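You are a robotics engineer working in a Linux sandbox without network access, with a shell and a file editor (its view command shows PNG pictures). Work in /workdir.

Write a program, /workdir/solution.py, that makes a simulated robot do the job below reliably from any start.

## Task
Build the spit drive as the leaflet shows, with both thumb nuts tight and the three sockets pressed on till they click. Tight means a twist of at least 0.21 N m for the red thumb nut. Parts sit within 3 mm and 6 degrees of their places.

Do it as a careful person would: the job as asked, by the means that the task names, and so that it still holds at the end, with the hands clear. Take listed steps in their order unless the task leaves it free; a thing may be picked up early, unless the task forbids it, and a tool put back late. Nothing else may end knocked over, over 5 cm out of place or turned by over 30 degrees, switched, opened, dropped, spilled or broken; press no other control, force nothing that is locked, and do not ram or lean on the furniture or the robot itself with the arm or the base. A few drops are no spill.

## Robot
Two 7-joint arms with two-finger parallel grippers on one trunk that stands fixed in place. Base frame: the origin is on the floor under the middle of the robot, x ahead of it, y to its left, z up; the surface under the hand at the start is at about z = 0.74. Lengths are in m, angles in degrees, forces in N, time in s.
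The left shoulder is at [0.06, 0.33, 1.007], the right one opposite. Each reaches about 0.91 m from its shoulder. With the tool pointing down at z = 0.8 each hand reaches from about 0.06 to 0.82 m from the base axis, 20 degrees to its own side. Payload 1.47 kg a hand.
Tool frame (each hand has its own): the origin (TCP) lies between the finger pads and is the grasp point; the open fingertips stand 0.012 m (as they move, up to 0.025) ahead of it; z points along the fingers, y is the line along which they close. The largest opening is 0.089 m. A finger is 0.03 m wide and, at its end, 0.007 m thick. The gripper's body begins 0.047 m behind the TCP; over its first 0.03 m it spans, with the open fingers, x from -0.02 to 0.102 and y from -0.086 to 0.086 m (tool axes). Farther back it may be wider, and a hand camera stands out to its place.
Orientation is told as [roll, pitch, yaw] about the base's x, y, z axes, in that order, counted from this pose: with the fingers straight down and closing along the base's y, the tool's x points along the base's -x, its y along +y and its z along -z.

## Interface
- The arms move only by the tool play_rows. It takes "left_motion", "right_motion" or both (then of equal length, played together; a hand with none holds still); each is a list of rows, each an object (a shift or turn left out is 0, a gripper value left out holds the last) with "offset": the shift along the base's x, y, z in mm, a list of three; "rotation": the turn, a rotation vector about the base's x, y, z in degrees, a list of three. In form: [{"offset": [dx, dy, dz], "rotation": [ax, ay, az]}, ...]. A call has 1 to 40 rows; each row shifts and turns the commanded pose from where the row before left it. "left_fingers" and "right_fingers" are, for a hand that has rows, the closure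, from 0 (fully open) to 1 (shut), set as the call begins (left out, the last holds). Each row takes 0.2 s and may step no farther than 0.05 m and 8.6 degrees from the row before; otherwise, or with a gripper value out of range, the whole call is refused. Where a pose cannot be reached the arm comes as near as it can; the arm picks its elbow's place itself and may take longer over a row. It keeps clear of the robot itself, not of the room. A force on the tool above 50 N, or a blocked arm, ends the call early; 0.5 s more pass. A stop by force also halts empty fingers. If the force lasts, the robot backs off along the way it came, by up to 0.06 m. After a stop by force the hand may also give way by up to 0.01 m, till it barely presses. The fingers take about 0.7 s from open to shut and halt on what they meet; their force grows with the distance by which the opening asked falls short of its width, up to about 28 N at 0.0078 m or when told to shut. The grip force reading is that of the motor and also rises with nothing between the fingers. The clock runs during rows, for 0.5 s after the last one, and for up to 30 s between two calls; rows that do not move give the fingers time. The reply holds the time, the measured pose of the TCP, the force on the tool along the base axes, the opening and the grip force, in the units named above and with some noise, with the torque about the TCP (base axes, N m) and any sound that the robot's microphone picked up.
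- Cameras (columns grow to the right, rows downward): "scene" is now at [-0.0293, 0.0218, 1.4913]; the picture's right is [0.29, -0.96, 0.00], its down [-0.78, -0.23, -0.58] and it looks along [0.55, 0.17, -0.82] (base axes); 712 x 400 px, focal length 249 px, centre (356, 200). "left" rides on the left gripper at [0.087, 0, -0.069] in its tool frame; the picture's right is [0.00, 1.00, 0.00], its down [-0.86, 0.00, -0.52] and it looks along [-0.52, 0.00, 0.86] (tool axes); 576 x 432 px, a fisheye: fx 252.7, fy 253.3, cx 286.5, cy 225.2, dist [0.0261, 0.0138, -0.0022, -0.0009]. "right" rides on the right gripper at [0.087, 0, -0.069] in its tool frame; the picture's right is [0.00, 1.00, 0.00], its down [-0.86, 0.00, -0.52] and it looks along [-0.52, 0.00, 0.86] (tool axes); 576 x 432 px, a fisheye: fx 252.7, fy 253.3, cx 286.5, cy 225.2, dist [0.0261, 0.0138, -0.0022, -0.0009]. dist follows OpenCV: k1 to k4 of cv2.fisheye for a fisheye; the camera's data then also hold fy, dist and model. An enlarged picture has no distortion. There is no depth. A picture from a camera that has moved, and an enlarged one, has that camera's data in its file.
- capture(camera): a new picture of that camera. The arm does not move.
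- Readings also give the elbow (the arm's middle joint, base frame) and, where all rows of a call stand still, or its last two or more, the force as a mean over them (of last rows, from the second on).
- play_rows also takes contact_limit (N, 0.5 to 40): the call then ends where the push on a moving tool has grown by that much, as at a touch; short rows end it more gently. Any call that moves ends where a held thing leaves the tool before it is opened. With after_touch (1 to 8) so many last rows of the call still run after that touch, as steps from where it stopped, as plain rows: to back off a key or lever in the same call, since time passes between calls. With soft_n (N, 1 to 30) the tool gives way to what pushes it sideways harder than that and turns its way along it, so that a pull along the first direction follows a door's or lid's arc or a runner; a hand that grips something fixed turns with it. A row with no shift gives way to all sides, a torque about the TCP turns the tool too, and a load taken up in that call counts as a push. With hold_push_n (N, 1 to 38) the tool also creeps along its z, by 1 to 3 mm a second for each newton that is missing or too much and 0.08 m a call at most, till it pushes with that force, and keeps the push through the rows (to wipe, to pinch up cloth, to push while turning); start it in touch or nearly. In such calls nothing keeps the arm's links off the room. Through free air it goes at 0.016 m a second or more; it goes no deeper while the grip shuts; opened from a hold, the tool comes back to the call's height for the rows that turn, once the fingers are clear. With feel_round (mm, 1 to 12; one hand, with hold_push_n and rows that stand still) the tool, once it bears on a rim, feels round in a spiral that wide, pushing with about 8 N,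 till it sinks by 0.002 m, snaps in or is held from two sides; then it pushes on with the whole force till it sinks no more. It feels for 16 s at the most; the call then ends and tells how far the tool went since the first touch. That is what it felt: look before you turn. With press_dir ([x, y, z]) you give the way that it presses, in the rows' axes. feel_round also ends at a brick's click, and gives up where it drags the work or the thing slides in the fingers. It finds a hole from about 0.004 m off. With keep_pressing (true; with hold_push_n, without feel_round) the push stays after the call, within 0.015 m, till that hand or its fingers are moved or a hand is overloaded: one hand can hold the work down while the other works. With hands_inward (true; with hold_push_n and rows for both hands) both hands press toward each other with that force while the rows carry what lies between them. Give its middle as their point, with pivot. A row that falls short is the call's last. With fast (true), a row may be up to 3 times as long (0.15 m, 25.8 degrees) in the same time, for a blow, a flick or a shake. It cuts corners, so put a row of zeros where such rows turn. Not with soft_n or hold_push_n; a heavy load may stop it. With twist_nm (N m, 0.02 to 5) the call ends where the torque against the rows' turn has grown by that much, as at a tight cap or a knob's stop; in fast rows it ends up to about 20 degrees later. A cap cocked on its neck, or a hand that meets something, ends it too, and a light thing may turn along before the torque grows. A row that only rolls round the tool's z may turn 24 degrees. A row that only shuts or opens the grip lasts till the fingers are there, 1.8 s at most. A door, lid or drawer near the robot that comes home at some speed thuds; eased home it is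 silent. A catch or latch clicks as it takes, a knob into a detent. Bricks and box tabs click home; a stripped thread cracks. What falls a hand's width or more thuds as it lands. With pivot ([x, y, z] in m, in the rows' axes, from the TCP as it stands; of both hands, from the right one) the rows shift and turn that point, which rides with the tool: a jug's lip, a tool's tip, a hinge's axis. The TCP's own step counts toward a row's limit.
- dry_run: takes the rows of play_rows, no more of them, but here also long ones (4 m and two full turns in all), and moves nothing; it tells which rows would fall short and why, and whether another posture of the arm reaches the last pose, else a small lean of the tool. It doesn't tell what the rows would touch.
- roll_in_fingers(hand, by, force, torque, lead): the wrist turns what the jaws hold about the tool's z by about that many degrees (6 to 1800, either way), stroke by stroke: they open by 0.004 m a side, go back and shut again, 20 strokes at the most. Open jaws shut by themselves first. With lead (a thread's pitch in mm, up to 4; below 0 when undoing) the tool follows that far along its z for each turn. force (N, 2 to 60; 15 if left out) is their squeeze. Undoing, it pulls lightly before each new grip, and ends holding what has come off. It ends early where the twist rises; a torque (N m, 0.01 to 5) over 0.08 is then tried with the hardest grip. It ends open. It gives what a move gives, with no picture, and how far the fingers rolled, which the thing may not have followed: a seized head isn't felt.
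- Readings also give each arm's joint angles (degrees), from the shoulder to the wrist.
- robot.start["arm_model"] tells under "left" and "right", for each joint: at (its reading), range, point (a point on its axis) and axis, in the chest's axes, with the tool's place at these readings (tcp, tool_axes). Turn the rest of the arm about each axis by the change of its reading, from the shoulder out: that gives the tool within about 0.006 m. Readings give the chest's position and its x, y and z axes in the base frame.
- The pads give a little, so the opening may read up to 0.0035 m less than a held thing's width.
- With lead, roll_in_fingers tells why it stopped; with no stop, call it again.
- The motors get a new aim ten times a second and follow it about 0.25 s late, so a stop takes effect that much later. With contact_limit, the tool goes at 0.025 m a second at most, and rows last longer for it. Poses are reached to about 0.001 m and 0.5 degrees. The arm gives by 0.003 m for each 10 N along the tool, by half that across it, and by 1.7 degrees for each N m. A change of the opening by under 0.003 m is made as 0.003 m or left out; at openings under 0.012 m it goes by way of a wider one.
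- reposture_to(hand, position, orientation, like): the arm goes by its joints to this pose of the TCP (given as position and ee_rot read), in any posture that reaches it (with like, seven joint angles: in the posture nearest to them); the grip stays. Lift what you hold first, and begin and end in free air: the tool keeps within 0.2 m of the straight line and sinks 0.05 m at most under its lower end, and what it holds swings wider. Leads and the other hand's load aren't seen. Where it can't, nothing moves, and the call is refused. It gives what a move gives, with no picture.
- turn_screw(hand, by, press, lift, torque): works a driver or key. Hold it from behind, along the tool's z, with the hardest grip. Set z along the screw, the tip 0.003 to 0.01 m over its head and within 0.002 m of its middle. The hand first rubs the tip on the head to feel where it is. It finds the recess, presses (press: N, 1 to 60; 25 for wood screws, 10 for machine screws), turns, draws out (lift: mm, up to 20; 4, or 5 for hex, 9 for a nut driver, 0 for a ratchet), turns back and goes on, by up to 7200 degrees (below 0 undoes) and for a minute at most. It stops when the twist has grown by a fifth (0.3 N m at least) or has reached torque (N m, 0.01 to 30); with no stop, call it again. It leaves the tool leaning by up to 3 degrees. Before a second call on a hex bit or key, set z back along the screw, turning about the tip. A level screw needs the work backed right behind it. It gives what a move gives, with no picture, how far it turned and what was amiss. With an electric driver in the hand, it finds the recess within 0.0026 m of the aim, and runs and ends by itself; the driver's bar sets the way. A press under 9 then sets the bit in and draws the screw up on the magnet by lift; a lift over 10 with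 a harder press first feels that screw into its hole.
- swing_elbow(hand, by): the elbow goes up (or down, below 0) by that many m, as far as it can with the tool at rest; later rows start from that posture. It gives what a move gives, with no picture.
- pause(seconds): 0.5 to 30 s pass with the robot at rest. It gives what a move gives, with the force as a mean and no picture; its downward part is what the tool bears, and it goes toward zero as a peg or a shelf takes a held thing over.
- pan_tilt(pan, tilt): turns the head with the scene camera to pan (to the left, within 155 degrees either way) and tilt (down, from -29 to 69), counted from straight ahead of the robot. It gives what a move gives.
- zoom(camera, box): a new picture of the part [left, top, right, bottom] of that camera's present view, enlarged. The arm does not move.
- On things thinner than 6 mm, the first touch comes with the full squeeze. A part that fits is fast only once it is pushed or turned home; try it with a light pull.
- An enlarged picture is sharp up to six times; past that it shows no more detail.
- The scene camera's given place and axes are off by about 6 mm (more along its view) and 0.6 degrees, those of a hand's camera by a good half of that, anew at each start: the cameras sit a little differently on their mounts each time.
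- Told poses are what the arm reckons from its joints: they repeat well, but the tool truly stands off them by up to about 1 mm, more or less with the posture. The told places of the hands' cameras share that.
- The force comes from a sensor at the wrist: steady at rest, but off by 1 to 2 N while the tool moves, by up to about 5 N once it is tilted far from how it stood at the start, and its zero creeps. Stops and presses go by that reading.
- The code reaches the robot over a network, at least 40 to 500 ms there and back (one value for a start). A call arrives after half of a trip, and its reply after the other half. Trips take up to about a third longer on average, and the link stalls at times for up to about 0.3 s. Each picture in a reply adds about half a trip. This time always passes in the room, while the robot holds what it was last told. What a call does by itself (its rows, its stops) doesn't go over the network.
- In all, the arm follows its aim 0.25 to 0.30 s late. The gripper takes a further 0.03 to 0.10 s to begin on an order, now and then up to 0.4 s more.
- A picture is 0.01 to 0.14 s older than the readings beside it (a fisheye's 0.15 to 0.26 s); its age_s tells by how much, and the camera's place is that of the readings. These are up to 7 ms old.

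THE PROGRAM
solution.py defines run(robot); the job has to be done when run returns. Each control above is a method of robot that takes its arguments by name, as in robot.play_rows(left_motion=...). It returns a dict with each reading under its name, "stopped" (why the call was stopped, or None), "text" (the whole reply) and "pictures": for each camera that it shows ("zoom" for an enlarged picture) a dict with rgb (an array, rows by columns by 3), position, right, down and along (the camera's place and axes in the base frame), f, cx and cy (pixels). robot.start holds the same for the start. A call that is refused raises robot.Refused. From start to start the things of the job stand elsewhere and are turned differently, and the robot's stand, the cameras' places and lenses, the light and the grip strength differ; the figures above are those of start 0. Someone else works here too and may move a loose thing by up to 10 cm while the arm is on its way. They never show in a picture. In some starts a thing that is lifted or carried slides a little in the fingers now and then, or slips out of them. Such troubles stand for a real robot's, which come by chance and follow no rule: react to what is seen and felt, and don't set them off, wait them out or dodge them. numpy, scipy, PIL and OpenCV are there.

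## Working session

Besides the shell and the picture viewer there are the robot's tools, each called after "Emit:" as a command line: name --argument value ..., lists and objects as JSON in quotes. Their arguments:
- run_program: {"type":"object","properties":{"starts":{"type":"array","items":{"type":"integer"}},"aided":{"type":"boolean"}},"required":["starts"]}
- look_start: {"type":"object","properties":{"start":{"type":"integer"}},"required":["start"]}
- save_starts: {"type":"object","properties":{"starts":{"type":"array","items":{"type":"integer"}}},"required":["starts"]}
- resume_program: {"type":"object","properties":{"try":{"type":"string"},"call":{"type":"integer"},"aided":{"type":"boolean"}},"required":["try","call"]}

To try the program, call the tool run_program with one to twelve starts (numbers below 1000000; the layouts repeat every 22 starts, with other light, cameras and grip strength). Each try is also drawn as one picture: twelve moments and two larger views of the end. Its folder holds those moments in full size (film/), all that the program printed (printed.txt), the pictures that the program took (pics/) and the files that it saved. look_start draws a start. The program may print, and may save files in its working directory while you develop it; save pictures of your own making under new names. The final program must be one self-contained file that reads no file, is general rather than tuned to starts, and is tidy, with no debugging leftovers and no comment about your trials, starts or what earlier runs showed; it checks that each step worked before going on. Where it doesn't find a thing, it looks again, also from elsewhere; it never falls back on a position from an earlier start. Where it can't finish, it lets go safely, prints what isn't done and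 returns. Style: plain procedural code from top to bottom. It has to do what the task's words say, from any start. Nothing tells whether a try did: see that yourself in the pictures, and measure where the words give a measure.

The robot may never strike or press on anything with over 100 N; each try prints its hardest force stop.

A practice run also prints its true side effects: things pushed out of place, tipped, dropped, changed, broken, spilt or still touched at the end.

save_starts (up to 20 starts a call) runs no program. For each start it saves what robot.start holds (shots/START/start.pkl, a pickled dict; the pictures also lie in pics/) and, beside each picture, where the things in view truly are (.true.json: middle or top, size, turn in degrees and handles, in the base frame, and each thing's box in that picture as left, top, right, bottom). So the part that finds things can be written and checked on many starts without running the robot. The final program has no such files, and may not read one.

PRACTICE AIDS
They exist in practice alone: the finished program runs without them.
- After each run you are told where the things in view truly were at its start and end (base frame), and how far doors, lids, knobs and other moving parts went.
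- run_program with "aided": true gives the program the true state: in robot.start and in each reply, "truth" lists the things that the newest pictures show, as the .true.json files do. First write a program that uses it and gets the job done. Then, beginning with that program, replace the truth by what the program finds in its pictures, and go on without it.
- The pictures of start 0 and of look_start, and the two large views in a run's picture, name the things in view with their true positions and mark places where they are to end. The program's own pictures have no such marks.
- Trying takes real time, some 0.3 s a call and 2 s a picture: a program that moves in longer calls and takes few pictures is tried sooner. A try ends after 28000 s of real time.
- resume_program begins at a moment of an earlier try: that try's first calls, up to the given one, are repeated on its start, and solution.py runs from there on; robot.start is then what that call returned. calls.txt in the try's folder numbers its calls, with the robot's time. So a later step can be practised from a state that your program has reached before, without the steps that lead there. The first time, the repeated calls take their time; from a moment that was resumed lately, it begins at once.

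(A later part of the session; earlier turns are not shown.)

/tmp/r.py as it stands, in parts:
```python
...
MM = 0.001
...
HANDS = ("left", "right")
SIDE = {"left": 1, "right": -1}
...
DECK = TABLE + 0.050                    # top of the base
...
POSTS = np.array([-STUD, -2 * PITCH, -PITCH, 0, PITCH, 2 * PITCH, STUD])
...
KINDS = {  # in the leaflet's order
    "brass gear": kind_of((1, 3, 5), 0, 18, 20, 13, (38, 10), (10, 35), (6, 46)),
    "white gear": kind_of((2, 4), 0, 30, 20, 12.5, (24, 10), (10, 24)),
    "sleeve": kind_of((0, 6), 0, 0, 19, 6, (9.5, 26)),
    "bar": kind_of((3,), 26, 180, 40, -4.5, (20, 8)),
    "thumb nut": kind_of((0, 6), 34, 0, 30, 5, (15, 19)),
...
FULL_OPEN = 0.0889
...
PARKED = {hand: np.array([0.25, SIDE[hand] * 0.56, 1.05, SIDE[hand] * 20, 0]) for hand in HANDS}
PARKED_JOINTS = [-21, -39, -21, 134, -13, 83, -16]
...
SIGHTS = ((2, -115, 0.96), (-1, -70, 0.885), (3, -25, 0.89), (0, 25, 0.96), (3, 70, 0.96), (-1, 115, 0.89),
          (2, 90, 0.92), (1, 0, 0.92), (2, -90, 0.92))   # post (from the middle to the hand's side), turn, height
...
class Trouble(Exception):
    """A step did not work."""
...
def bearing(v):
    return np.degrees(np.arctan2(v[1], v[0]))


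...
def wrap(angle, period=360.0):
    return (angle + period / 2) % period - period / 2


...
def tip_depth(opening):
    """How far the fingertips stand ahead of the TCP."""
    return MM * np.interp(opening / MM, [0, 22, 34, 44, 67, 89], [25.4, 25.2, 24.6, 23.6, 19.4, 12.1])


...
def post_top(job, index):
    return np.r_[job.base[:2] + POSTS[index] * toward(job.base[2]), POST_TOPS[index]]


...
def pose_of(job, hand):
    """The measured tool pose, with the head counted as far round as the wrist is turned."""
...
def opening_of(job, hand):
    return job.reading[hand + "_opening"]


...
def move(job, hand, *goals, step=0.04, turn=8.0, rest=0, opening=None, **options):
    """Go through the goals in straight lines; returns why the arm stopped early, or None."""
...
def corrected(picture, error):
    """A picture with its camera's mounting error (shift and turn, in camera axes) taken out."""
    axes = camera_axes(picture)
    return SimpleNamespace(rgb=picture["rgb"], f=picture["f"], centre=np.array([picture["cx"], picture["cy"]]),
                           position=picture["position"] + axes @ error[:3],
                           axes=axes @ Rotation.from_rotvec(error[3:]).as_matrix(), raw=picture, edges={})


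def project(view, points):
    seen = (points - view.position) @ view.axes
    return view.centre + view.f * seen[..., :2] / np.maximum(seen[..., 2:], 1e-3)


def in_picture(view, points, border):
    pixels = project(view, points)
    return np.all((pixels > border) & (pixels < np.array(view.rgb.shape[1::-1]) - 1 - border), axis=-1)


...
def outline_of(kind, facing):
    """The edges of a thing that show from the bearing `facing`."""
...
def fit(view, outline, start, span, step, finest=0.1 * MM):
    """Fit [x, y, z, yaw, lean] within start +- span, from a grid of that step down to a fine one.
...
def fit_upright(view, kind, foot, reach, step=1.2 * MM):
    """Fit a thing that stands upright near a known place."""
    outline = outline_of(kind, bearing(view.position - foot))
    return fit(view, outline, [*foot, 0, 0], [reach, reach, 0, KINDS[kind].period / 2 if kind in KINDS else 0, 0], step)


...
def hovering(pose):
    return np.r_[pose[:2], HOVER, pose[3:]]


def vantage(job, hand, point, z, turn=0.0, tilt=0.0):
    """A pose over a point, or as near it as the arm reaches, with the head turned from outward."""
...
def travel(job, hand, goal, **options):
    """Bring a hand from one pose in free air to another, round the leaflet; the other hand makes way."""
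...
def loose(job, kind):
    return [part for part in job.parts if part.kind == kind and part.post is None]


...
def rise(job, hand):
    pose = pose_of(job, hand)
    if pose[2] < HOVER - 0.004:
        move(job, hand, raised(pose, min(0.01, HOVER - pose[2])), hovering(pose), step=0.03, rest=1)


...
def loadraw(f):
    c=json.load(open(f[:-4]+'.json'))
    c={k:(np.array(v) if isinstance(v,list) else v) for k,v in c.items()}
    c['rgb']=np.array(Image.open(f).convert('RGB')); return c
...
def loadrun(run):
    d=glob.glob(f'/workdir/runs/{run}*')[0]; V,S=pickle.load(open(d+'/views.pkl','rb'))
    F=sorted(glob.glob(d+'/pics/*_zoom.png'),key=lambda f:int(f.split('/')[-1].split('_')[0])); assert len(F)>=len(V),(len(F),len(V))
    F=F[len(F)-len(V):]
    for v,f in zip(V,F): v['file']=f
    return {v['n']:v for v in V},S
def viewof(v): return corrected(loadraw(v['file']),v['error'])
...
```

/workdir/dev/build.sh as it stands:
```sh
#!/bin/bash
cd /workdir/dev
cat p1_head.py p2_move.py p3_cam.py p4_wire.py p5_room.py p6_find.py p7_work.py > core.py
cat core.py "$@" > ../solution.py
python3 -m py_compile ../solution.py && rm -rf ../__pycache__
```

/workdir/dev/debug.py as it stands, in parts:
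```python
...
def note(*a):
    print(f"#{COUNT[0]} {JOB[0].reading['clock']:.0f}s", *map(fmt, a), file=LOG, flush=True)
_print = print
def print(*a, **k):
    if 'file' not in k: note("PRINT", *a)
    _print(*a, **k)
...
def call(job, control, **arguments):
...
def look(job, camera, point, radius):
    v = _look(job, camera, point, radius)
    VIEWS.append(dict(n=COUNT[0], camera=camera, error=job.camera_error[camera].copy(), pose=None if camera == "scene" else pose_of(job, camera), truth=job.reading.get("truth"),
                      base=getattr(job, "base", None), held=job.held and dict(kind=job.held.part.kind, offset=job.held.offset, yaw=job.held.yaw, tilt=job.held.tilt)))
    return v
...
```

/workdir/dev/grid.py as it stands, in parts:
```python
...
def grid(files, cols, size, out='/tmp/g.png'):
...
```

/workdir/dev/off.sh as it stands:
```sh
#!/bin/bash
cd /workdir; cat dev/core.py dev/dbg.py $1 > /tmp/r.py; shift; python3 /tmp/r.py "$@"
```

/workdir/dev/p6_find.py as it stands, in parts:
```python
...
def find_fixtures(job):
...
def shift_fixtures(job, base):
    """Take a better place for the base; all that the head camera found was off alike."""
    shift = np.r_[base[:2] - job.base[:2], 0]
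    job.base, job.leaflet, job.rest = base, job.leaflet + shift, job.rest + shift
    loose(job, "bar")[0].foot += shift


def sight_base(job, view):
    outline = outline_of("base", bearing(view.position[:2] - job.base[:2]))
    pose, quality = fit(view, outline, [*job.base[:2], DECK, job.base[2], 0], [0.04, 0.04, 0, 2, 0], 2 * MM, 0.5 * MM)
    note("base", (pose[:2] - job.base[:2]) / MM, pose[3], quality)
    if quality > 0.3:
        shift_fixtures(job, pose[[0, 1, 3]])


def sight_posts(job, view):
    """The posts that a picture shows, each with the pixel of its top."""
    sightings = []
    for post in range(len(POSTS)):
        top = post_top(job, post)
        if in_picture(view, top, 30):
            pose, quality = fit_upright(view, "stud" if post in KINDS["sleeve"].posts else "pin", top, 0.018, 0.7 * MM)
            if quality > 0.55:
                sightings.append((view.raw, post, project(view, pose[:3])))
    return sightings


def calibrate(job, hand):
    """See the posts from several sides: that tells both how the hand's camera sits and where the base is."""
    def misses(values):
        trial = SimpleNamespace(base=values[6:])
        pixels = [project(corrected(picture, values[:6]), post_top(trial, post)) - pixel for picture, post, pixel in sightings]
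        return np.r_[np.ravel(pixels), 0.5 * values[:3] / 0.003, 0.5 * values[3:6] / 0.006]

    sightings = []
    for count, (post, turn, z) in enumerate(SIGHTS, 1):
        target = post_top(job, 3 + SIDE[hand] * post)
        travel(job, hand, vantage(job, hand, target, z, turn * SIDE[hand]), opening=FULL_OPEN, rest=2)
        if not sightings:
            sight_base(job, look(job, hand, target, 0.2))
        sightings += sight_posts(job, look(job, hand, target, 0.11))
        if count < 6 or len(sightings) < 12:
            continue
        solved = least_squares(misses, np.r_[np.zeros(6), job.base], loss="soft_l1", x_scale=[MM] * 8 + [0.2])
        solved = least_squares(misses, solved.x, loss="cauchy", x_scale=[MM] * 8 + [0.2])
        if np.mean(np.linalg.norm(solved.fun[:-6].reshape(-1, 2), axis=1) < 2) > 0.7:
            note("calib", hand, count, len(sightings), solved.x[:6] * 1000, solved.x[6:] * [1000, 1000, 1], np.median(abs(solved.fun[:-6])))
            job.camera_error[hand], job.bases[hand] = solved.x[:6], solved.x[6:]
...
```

View /tmp/g.png

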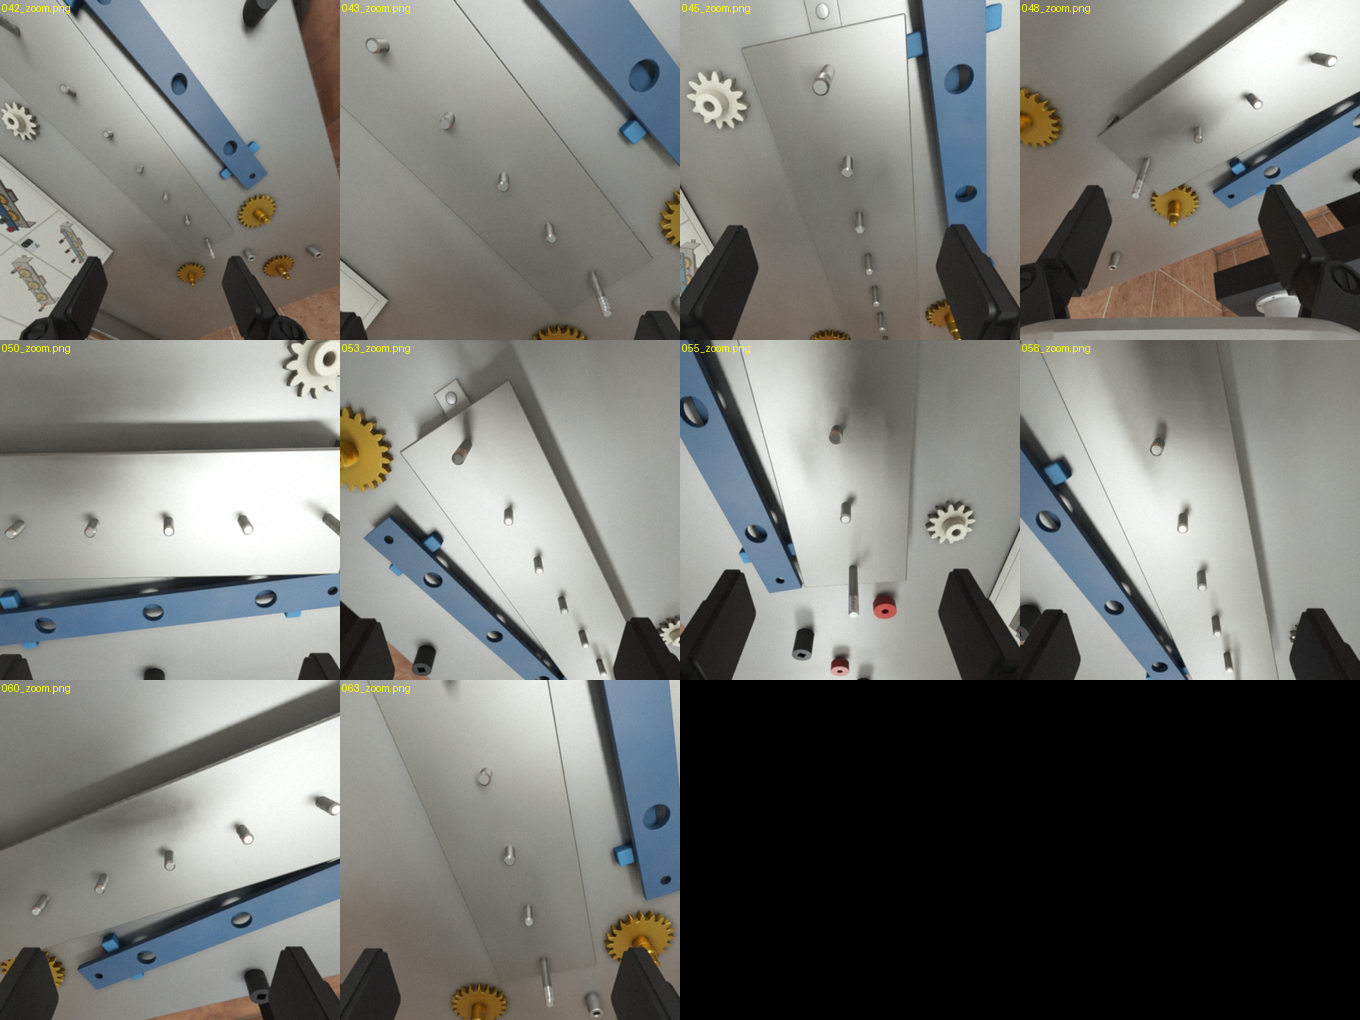

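```bash
cd /workdir; cat > /tmp/a.py <<'E'
def calviews(run,hand):
    V,S=loadrun(run); out=[]
    for n,v in V.items():
        if v['camera']==hand and not v['error'].any():
            out=[o for o in out if o['n']!=n-1]+[v]
    return out
def solve(sightings,base):
    def misses(values):
        trial = SimpleNamespace(base=values[6:])
        pixels = [project(corrected(picture, values[:6]), post_top(trial, post)) - pixel for picture, post, pixel in sightings]
        return np.r_[np.ravel(pixels), 0.5 * values[:3] / 0.003, 0.5 * values[3:6] / 0.006]
    s = least_squares(misses, np.r_[np.zeros(6), base], loss="soft_l1", x_scale=[MM] * 8 + [0.2])
    s = least_squares(misses, s.x, loss="cauchy", x_scale=[MM] * 8 + [0.2])
    return s.x,np.linalg.norm(s.fun[:-6].reshape(-1, 2), axis=1)
if __name__=='__main__':
  for hand in ('right','left'):
    vs=calviews('017_start9',hand); job=SimpleNamespace(base=np.array([.625,.06,90]))
    for v in vs:
        view=viewof(v)
        outline = outline_of("base", bearing(view.position[:2] - job.base[:2]))
        pose, q = fit(view, outline, [*job.base[:2], DECK, job.base[2], 0], [0.02, 0.02, 0, 1, 0], 1.5 * MM, 0.5 * MM)
        r=[]
        for post in range(7):
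            top=post_top(job,post)
            if in_picture(view,top,30):
                p,qq=fit_upright(view,"stud" if post in (0,6) else "pin",top,0.018,0.7*MM); d=(p[:2]-top[:2])/MM; r.append(f"{post}:({d[0]:.1f},{d[1]:.1f}) {qq:.2f}")
        print(hand,v['n'],(pose[:2]-job.base[:2])/MM,f'{pose[3]:.1f} {q:.2f}',*r)
E
cp /tmp/a.py dev/x_cal.py; dev/off.sh /tmp/a.py
```

```text
right 14 [-1.5 -1.5] 90.0 0.34 0:(-3.8,10.5) 0.71 1:(2.6,-14.8) 0.41 2:(-1.8,-1.3) 0.67 3:(-1.7,-1.9) 0.66
right 16 [0.38 0.  ] 89.8 0.48 1:(6.9,-1.3) 0.41 2:(0.0,1.0) 0.67 3:(0.5,0.8) 0.68 4:(0.6,-0.2) 0.73 5:(0.8,-1.3) 0.76
right 18 [ 6.38 -5.25] 90.0 0.30 0:(-11.5,-16.2) 0.09 1:(-7.0,-13.7) 0.83 2:(6.5,-5.3) 0.64
right 20 [ 5.25 -7.5 ] 90.0 0.53 1:(10.6,-2.9) 0.58 2:(4.8,-6.6) 0.80 3:(5.2,-7.3) 0.84 4:(5.5,-8.1) 0.68
right 22 [  4.5 -12. ] 87.8 0.19 0:(18.5,-14.8) 0.77 1:(2.4,-17.0) 0.37 2:(2.3,-12.1) 0.56 3:(7.8,-15.9) 0.30 4:(16.6,8.5) 0.18
right 24 [ -1.12 -12.  ] 89.7 0.40 3:(-1.2,-10.6) 0.49 4:(-1.0,-11.5) 0.57 5:(-0.5,-12.3) 0.73 6:(6.0,-19.0) 0.36
left 34 [  3.75 -10.5 ] 90.8 0.31 3:(3.8,-10.5) 0.81 4:(3.9,-8.7) 0.46 5:(3.7,-7.5) 0.42 6:(-2.2,16.7) 0.21
left 36 [ 3. -3.] 89.7 0.36 1:(7.2,-10.0) 0.57 2:(3.7,-4.5) 0.43 3:(3.8,-2.7) 0.64 4:(3.7,-1.5) 0.56 5:(3.4,-2.6) 0.67
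left 38 [-0.75 -7.12] 89.5 0.46 4:(-0.4,-7.5) 0.82 5:(-0.3,-5.5) 0.80 6:(-16.5,17.9) 0.48
left 40 [-1.12 -4.13] 90.2 0.44 1:(7.1,-4.3) 0.58 2:(-1.0,-5.5) 0.81 3:(-1.1,-4.3) 0.82 4:(-1.2,-2.9) 0.52
left 42 [ -2.62 -10.5 ] 89.8 0.41 3:(1.6,11.2) 0.72 4:(-2.8,-9.5) 0.55 5:(-2.6,-8.5) 0.67 6:(3.8,-4.3) 0.68
left 44 [-2.62 -9.  ] 90.8 0.38 0:(-15.7,-12.9) 0.38 1:(-0.3,-0.8) 0.62 2:(-1.9,-9.4) 0.80 3:(-2.8,-8.3) 0.64
left 46 [-1.12 -3.38] 89.5 0.33 3:(-2.4,-11.8) 0.67 4:(-2.3,-9.8) 0.69 5:(-2.2,-8.3) 0.77 6:(2.3,-10.7) 0.77
left 48 [-0.75 -5.62] 90.2 0.35 3:(-0.7,-5.8) 0.82 4:(-0.6,-4.1) 0.57 5:(-0.6,-1.9) 0.51
left 50 [ 3.37 -6.75] 89.7 0.33 4:(3.8,-7.1) 0.63 5:(3.9,-5.5) 0.39 6:(-1.9,1.9) 0.40
```

```bash
cd /workdir; sed -i '/^if __name__/,$d' dev/x_cal.py; cat dev/x_cal.py > /tmp/a.py; cat >> /tmp/a.py <<'E'
def sight(base,view,reach,least):
    job=SimpleNamespace(base=base); out=[]
    for post in range(7):
        top=post_top(job,post)
        if in_picture(view,top,30):
            p,q=fit_upright(view,"stud" if post in (0,6) else "pin",top,reach,min(0.7*MM,reach/4))
            if q>least: out.append((view.raw,post,project(view,p[:3])))
    return out
for s in sys.argv[1:]:
  for hand in ('right','left'):
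    vs=calviews('017_start'+s,hand)[:6]; raws=[loadraw(v['file']) for v in vs]
    x=np.r_[np.zeros(6),vs[1]['base']]; line=''
    for reach,least in ((0.016,0.55),(0.004,0.45),(0.0015,0.4)):
        S=[e for r in raws for e in sight(x[6:],corrected(r,x[:6]),reach,least)]
        x,res=solve(S,x[6:]); line+=f' | {len(S)} in {(res<1.5).sum()} med {np.median(res):.2f} {x[6:]*[1000,1000,1]}'
    print(s,hand,line,x[:6]*1000)
E
dev/off.sh /tmp/a.py 9 10 16 3 14 5
```

```text
9 right  | 16 in 13 med 0.29 [625.45  54.52  89.98] | 15 in 15 med 0.28 [625.42  54.45  90.04] | 15 in 15 med 0.27 [625.44  54.48  90.02] [-2.29  5.33 -0.24  4.06  0.55 -5.48]
9 left  | 16 in 10 med 0.73 [625.52  52.77  90.05] | 16 in 13 med 0.40 [625.52  52.83  89.99] | 16 in 14 med 0.23 [625.47  52.86  89.93] [ 2.58 -3.24  4.38 -3.89  0.7   1.62]
10 right  | 15 in 15 med 0.29 [575.71   9.32  90.12] | 19 in 19 med 0.45 [575.78   9.32  90.12] | 21 in 21 med 0.46 [575.85   9.35  90.05] [-0.28  0.07  4.3  -0.37 -2.01  2.37]
10 left  | 14 in 11 med 0.34 [575.73   8.14  89.96] | 21 in 17 med 0.74 [575.66   8.26  89.9 ] | 22 in 19 med 0.72 [575.65   8.24  89.92] [ 0.07  3.73  5.04  0.07 -9.32  3.77]
16 right  | 20 in 18 med 0.59 [575.54 110.82  89.97] | 20 in 19 med 0.67 [575.56 110.86  89.95] | 21 in 20 med 0.63 [575.53 110.85  89.98] [-3.32  0.7   3.81 -5.86 -1.13  7.36]
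16 left  | 12 in 12 med 0.53 [576.22 110.68  90.13] | 20 in 18 med 0.48 [576.19 110.62  90.11] | 22 in 20 med 0.44 [576.25 110.58  90.14] [-2.69  1.21  1.48  2.3   1.19 -0.81]
3 right  | 14 in 13 med 0.35 [575.32  60.96  89.94] | 19 in 19 med 0.31 [575.28  60.94  89.98] | 19 in 19 med 0.39 [575.27  60.94  89.99] [-4.14  2.24 -2.39 -2.63 -2.07  0.86]
3 left  | 14 in 14 med 0.32 [575.35  60.24  89.98] | 20 in 19 med 0.27 [575.37  60.19  89.99] | 23 in 23 med 0.26 [575.36  60.15  90.  ] [ 3.92 -0.19  1.83 -1.22  1.5  -2.9 ]
14 right  | 11 in 11 med 0.33 [624.73   9.79  90.03] | 22 in 22 med 0.33 [624.63   9.73  90.07] | 23 in 22 med 0.41 [624.63   9.73  90.09] [ 0.55  1.25 -6.3   5.28  0.99 -1.26]
14 left  | 16 in 15 med 0.28 [624.34  10.13  89.99] | 23 in 21 med 0.39 [624.32  10.05  90.  ] | 23 in 22 med 0.38 [624.32  10.07  90.  ] [ 1.61 -1.26  2.32 -4.01 -0.45 -1.73]
5 right  | 20 in 19 med 0.49 [625.47 108.41  89.94] | 22 in 20 med 0.49 [625.53 108.4   89.96] | 23 in 21 med 0.53 [625.5  108.39  89.95] [ 0.29 -4.93  1.88 -6.12  1.58 -0.06]
5 left  | 14 in 13 med 0.47 [624.71 109.15  89.99] | 19 in 16 med 0.63 [624.66 109.26  89.98] | 20 in 18 med 0.59 [624.72 109.23  89.99] [-2.41 -0.67 -2.52  6.1   2.07  4.04]
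```

```bash
cd /workdir/dev; python3 - <<'E'
s=open('p6_find.py').read()
i=s.index('def sight_base')
s=s[:i]+'''def sight_base(job, view):
    """Correct the base's place by a hand's picture of it; returns whether it showed well enough."""
    outline = outline_of("base", bearing(view.position[:2] - job.base[:2]))
    pose, quality = fit(view, outline, [*job.base[:2], DECK, job.base[2], 0], [0.045, 0.045, 0, 2, 0], 2 * MM, 0.5 * MM)
    note("base", (pose[:2] - job.base[:2]) / MM, pose[3], quality)
    if quality > 0.27:
        shift_fixtures(job, pose[[0, 1, 3]])
    return quality > 0.27


def adjust(pictures, values, reach, least):
    """Improve [camera error, base pose] by the tops of the posts; returns it, and how many pixels each is off."""
    def tops(values):
        return [post_top(SimpleNamespace(base=values[6:]), post) for post in range(len(POSTS))]

    def misses(values):
        views, places = [corrected(picture, values[:6]) for picture in pictures], tops(values)
        pixels = [project(views[index], places[post]) - pixel for index, post, pixel in sightings]
        return np.r_[np.ravel(pixels), 0.5 * values[:3] / 0.003, 0.5 * values[3:6] / 0.006]

    sightings = []
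    for index, view in enumerate(corrected(picture, values[:6]) for picture in pictures):
        for post, top in enumerate(tops(values)):
            if in_picture(view, top, 30):
                pose, quality = fit_upright(view, "stud" if post in KINDS["sleeve"].posts else "pin", top, reach, 0.7 * MM)
                if quality > least:
                    sightings.append((index, post, project(view, pose[:3])))
    for loss in ("soft_l1", "cauchy"):
        values = least_squares(misses, values, loss=loss, x_scale=[MM] * 8 + [0.2]).x
    return values, np.linalg.norm(misses(values)[:-6].reshape(-1, 2), axis=1)


def calibrate(job, hand):
    """See the posts from several sides: that tells both how the hand's camera sits and where the base is."""
    pictures, sighted = [], False
    for post, turn, z in SIGHTS:
        target = post_top(job, 3 + SIDE[hand] * post)
        travel(job, hand, vantage(job, hand, target, z, turn * SIDE[hand]), opening=FULL_OPEN, rest=2)
        sighted = sighted or sight_base(job, look(job, hand, target, 0.2))
        pictures.append(look(job, hand, target, 0.11).raw)
        if len(pictures) < 6:
            continue
        values, _ = adjust(pictures, np.r_[np.zeros(6), job.base], 0.018, 0.55)
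        values, misses = adjust(pictures, values, 0.004, 0.45)
        note("calib", hand, len(pictures), len(misses), np.sum(misses < 1.5), values[:6] * 1000, values[6:] * [1000, 1000, 1])
        if np.sum(misses < 1.5) >= max(12, 0.6 * len(misses)):
            job.camera_error[hand], job.bases[hand] = values[:6], values[6:]
            shift_fixtures(job, values[6:])
            return
    raise Trouble(f"the {hand} camera does not make out the base's pins")
'''
open('p6_find.py','w').write(s)
E
cat > x_prof.py <<'E'
def survey(job):
    for hand in HANDS:
        call(job, "reposture_to", hand=hand, position=PARKED[hand][:3].tolist(),
             orientation=[0, 0, float(wrap(PARKED[hand][3] - 180))], like=PARKED_JOINTS)
    find_fixtures(job)
    calibrate(job, "left")
def assemble(job):
    hand = "left"; edge = job.base[0] - 0.049
    for w in (0.048, 0.040):
      for depth in (4, 9, 14, 20, 28, 33, 38, 42, 46):
        if w == 0.040 and depth not in (33, 42): continue
        z = DECK - depth * MM + tip_depth(w)
        p = np.array([edge - w / 2 - 0.028, job.base[1] + 0.06, z, -90, 0])
        if depth in (4,) or (w == 0.04 and depth == 33): travel(job, hand, hovering(p), opening=w)
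        move(job, hand, p, contact_limit=5)
        q = p.copy(); q[0] += 0.026
        st = move(job, hand, q, step=0.002, contact_limit=3)
        g = pose_of(job, hand)
        _print(w, depth, "z err", round((g[2] - z) / MM, 1), "thick", round((edge - g[0] - opening_of(job, hand) / 2) / MM, 1), opening_of(job, hand), job.reading["left_ee_rot"], bool(st))
        move(job, hand, p)
    rise(job, hand)
E
./build.sh debug.py x_prof.py; echo ok
```

```text
ok
```

Emit:
run_program --starts '[14]' --aided true

```text
start 14: the program ran to its end; ended at 106 s after 52 calls; force stops 0; side effects: none; picture: runs/018_start14/film.png
truly, at the start (base frame, m): large brass gear middle [0.726, 0.081, 0.763], turned 3.0 degrees; large brass gear middle [0.7, 0.327, 0.763], turned -96.0 degrees; large brass gear middle [0.579, 0.28, 0.763], turned 104.0 degrees; small white gear middle [0.452, -0.377, 0.752], turned -58.0 degrees; spacer sleeve middle [0.644, 0.417, 0.753], turned 8.0 degrees; small white gear middle [0.836, -0.338, 0.752], turned 11.0 degrees; spacer sleeve middle [0.464, 0.247, 0.753], turned -66.0 degrees; blue bearing bar middle [0.467, 0.007, 0.758], turned -91.0 degrees; red thumb nut middle [0.738, -0.457, 0.749], turned -98.0 degrees; red thumb nut middle [0.709, -0.065, 0.749], turned 84.0 degrees; black spit socket middle [0.541, -0.179, 0.756], turned 14.0 degrees; black spit socket middle [0.405, -0.186, 0.756], turned -175.0 degrees; black spit socket middle [0.627, -0.46, 0.756], turned 160.0 degrees; bar rest middle [0.467, 0.007, 0.747], turned -91.0 degrees
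truly, at the end (base frame, m): large brass gear middle [0.726, 0.081, 0.763], turned 3.0 degrees; large brass gear middle [0.7, 0.327, 0.763], turned -96.0 degrees; large brass gear middle [0.579, 0.28, 0.763], turned 104.0 degrees; small white gear middle [0.452, -0.377, 0.752], turned -58.0 degrees; spacer sleeve middle [0.644, 0.417, 0.753], turned 8.0 degrees; small white gear middle [0.836, -0.338, 0.752], turned 11.0 degrees; spacer sleeve middle [0.464, 0.247, 0.753], turned -66.0 degrees; blue bearing bar middle [0.465, 0.007, 0.758], turned -90.0 degrees; red thumb nut middle [0.738, -0.457, 0.749], turned -98.0 degrees; red thumb nut middle [0.709, -0.065, 0.749], turned 84.0 degrees; black spit socket middle [0.541, -0.179, 0.756], turned 14.0 degrees; black spit socket middle [0.405, -0.186, 0.756], turned -175.0 degrees; black spit socket middle [0.627, -0.46, 0.756], turned 160.0 degrees; bar rest middle [0.467, 0.007, 0.747], turned -90.0 degrees; leaflet middle [0.924, -0.013, 0.873], turned -79.0 degrees
0.048 4 z err -0.8 thick 4.5 0.0484 [0.1, -0.4, 90.0] True
0.048 9 z err -0.3 thick 14.7 0.0481 [0.1, 0.1, 90.0] True
0.048 14 z err 0.1 thick 14.8 0.0481 [-0.4, 0.1, 90.0] True
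0.048 20 z err -0.7 thick 14.8 0.0481 [0.1, -0.2, 90.0] True
0.048 28 z err 0.0 thick 15.0 0.0481 [0.1, -0.2, 90.0] True
0.048 33 z err 0.1 thick 15.0 0.0481 [-0.4, -0.2, 90.0] True
0.048 38 z err 2.0 thick 25.2 0.0481 [0.1, 0.4, 90.0] True
0.048 42 z err 2.9 thick 14.7 0.0481 [-0.5, -0.4, 89.9] True
0.048 46 z err 0.1 thick 20.3 0.0484 [-0.1, 0.1, 90.4] True
pth == 33): travel(job, hand, hovering(p), opening=w)
                                                     ~~~~~~^^^^^^^^^^^^^^^^^^^^^^^^^^^^^^^^^^^
  File "solution.py", line 533, in travel
    raise Trouble("there is no free way for the hand")
<run_path>.Trouble: there is no free way for the hand
```

```bash
cd /workdir
cat > /tmp/a.py <<'E'
V,S=loadrun('016_start12'); V2,_=loadrun('016_start8')
grid([V[316]['file'],V[299]['file'],V2[189]['file'],V2[104]['file']],4,330)
print([t for t in V[316]['truth'] if 'socket' in t['name']])
E
dev/off.sh /tmp/a.py
```

```text
[{'name': 'black spit socket', 'centre': [0.627, 0.008, 0.85], 'size': [0.027, 0.027, 0.032], 'yaw': -7.0, 'tilt': 11, 'foot_top_z': [0.831, 0.869]}, {'name': 'black spit socket', 'centre': [0.553, -0.487, 0.756], 'size': [0.027, 0.027, 0.032], 'yaw': 34.0, 'tilt': 0, 'foot_top_z': [0.74, 0.772]}, {'name': 'black spit socket', 'centre': [0.625, 0.123, 0.841], 'size': [0.027, 0.027, 0.032], 'yaw': 91.0, 'tilt': 0, 'foot_top_z': [0.825, 0.857]}]
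```

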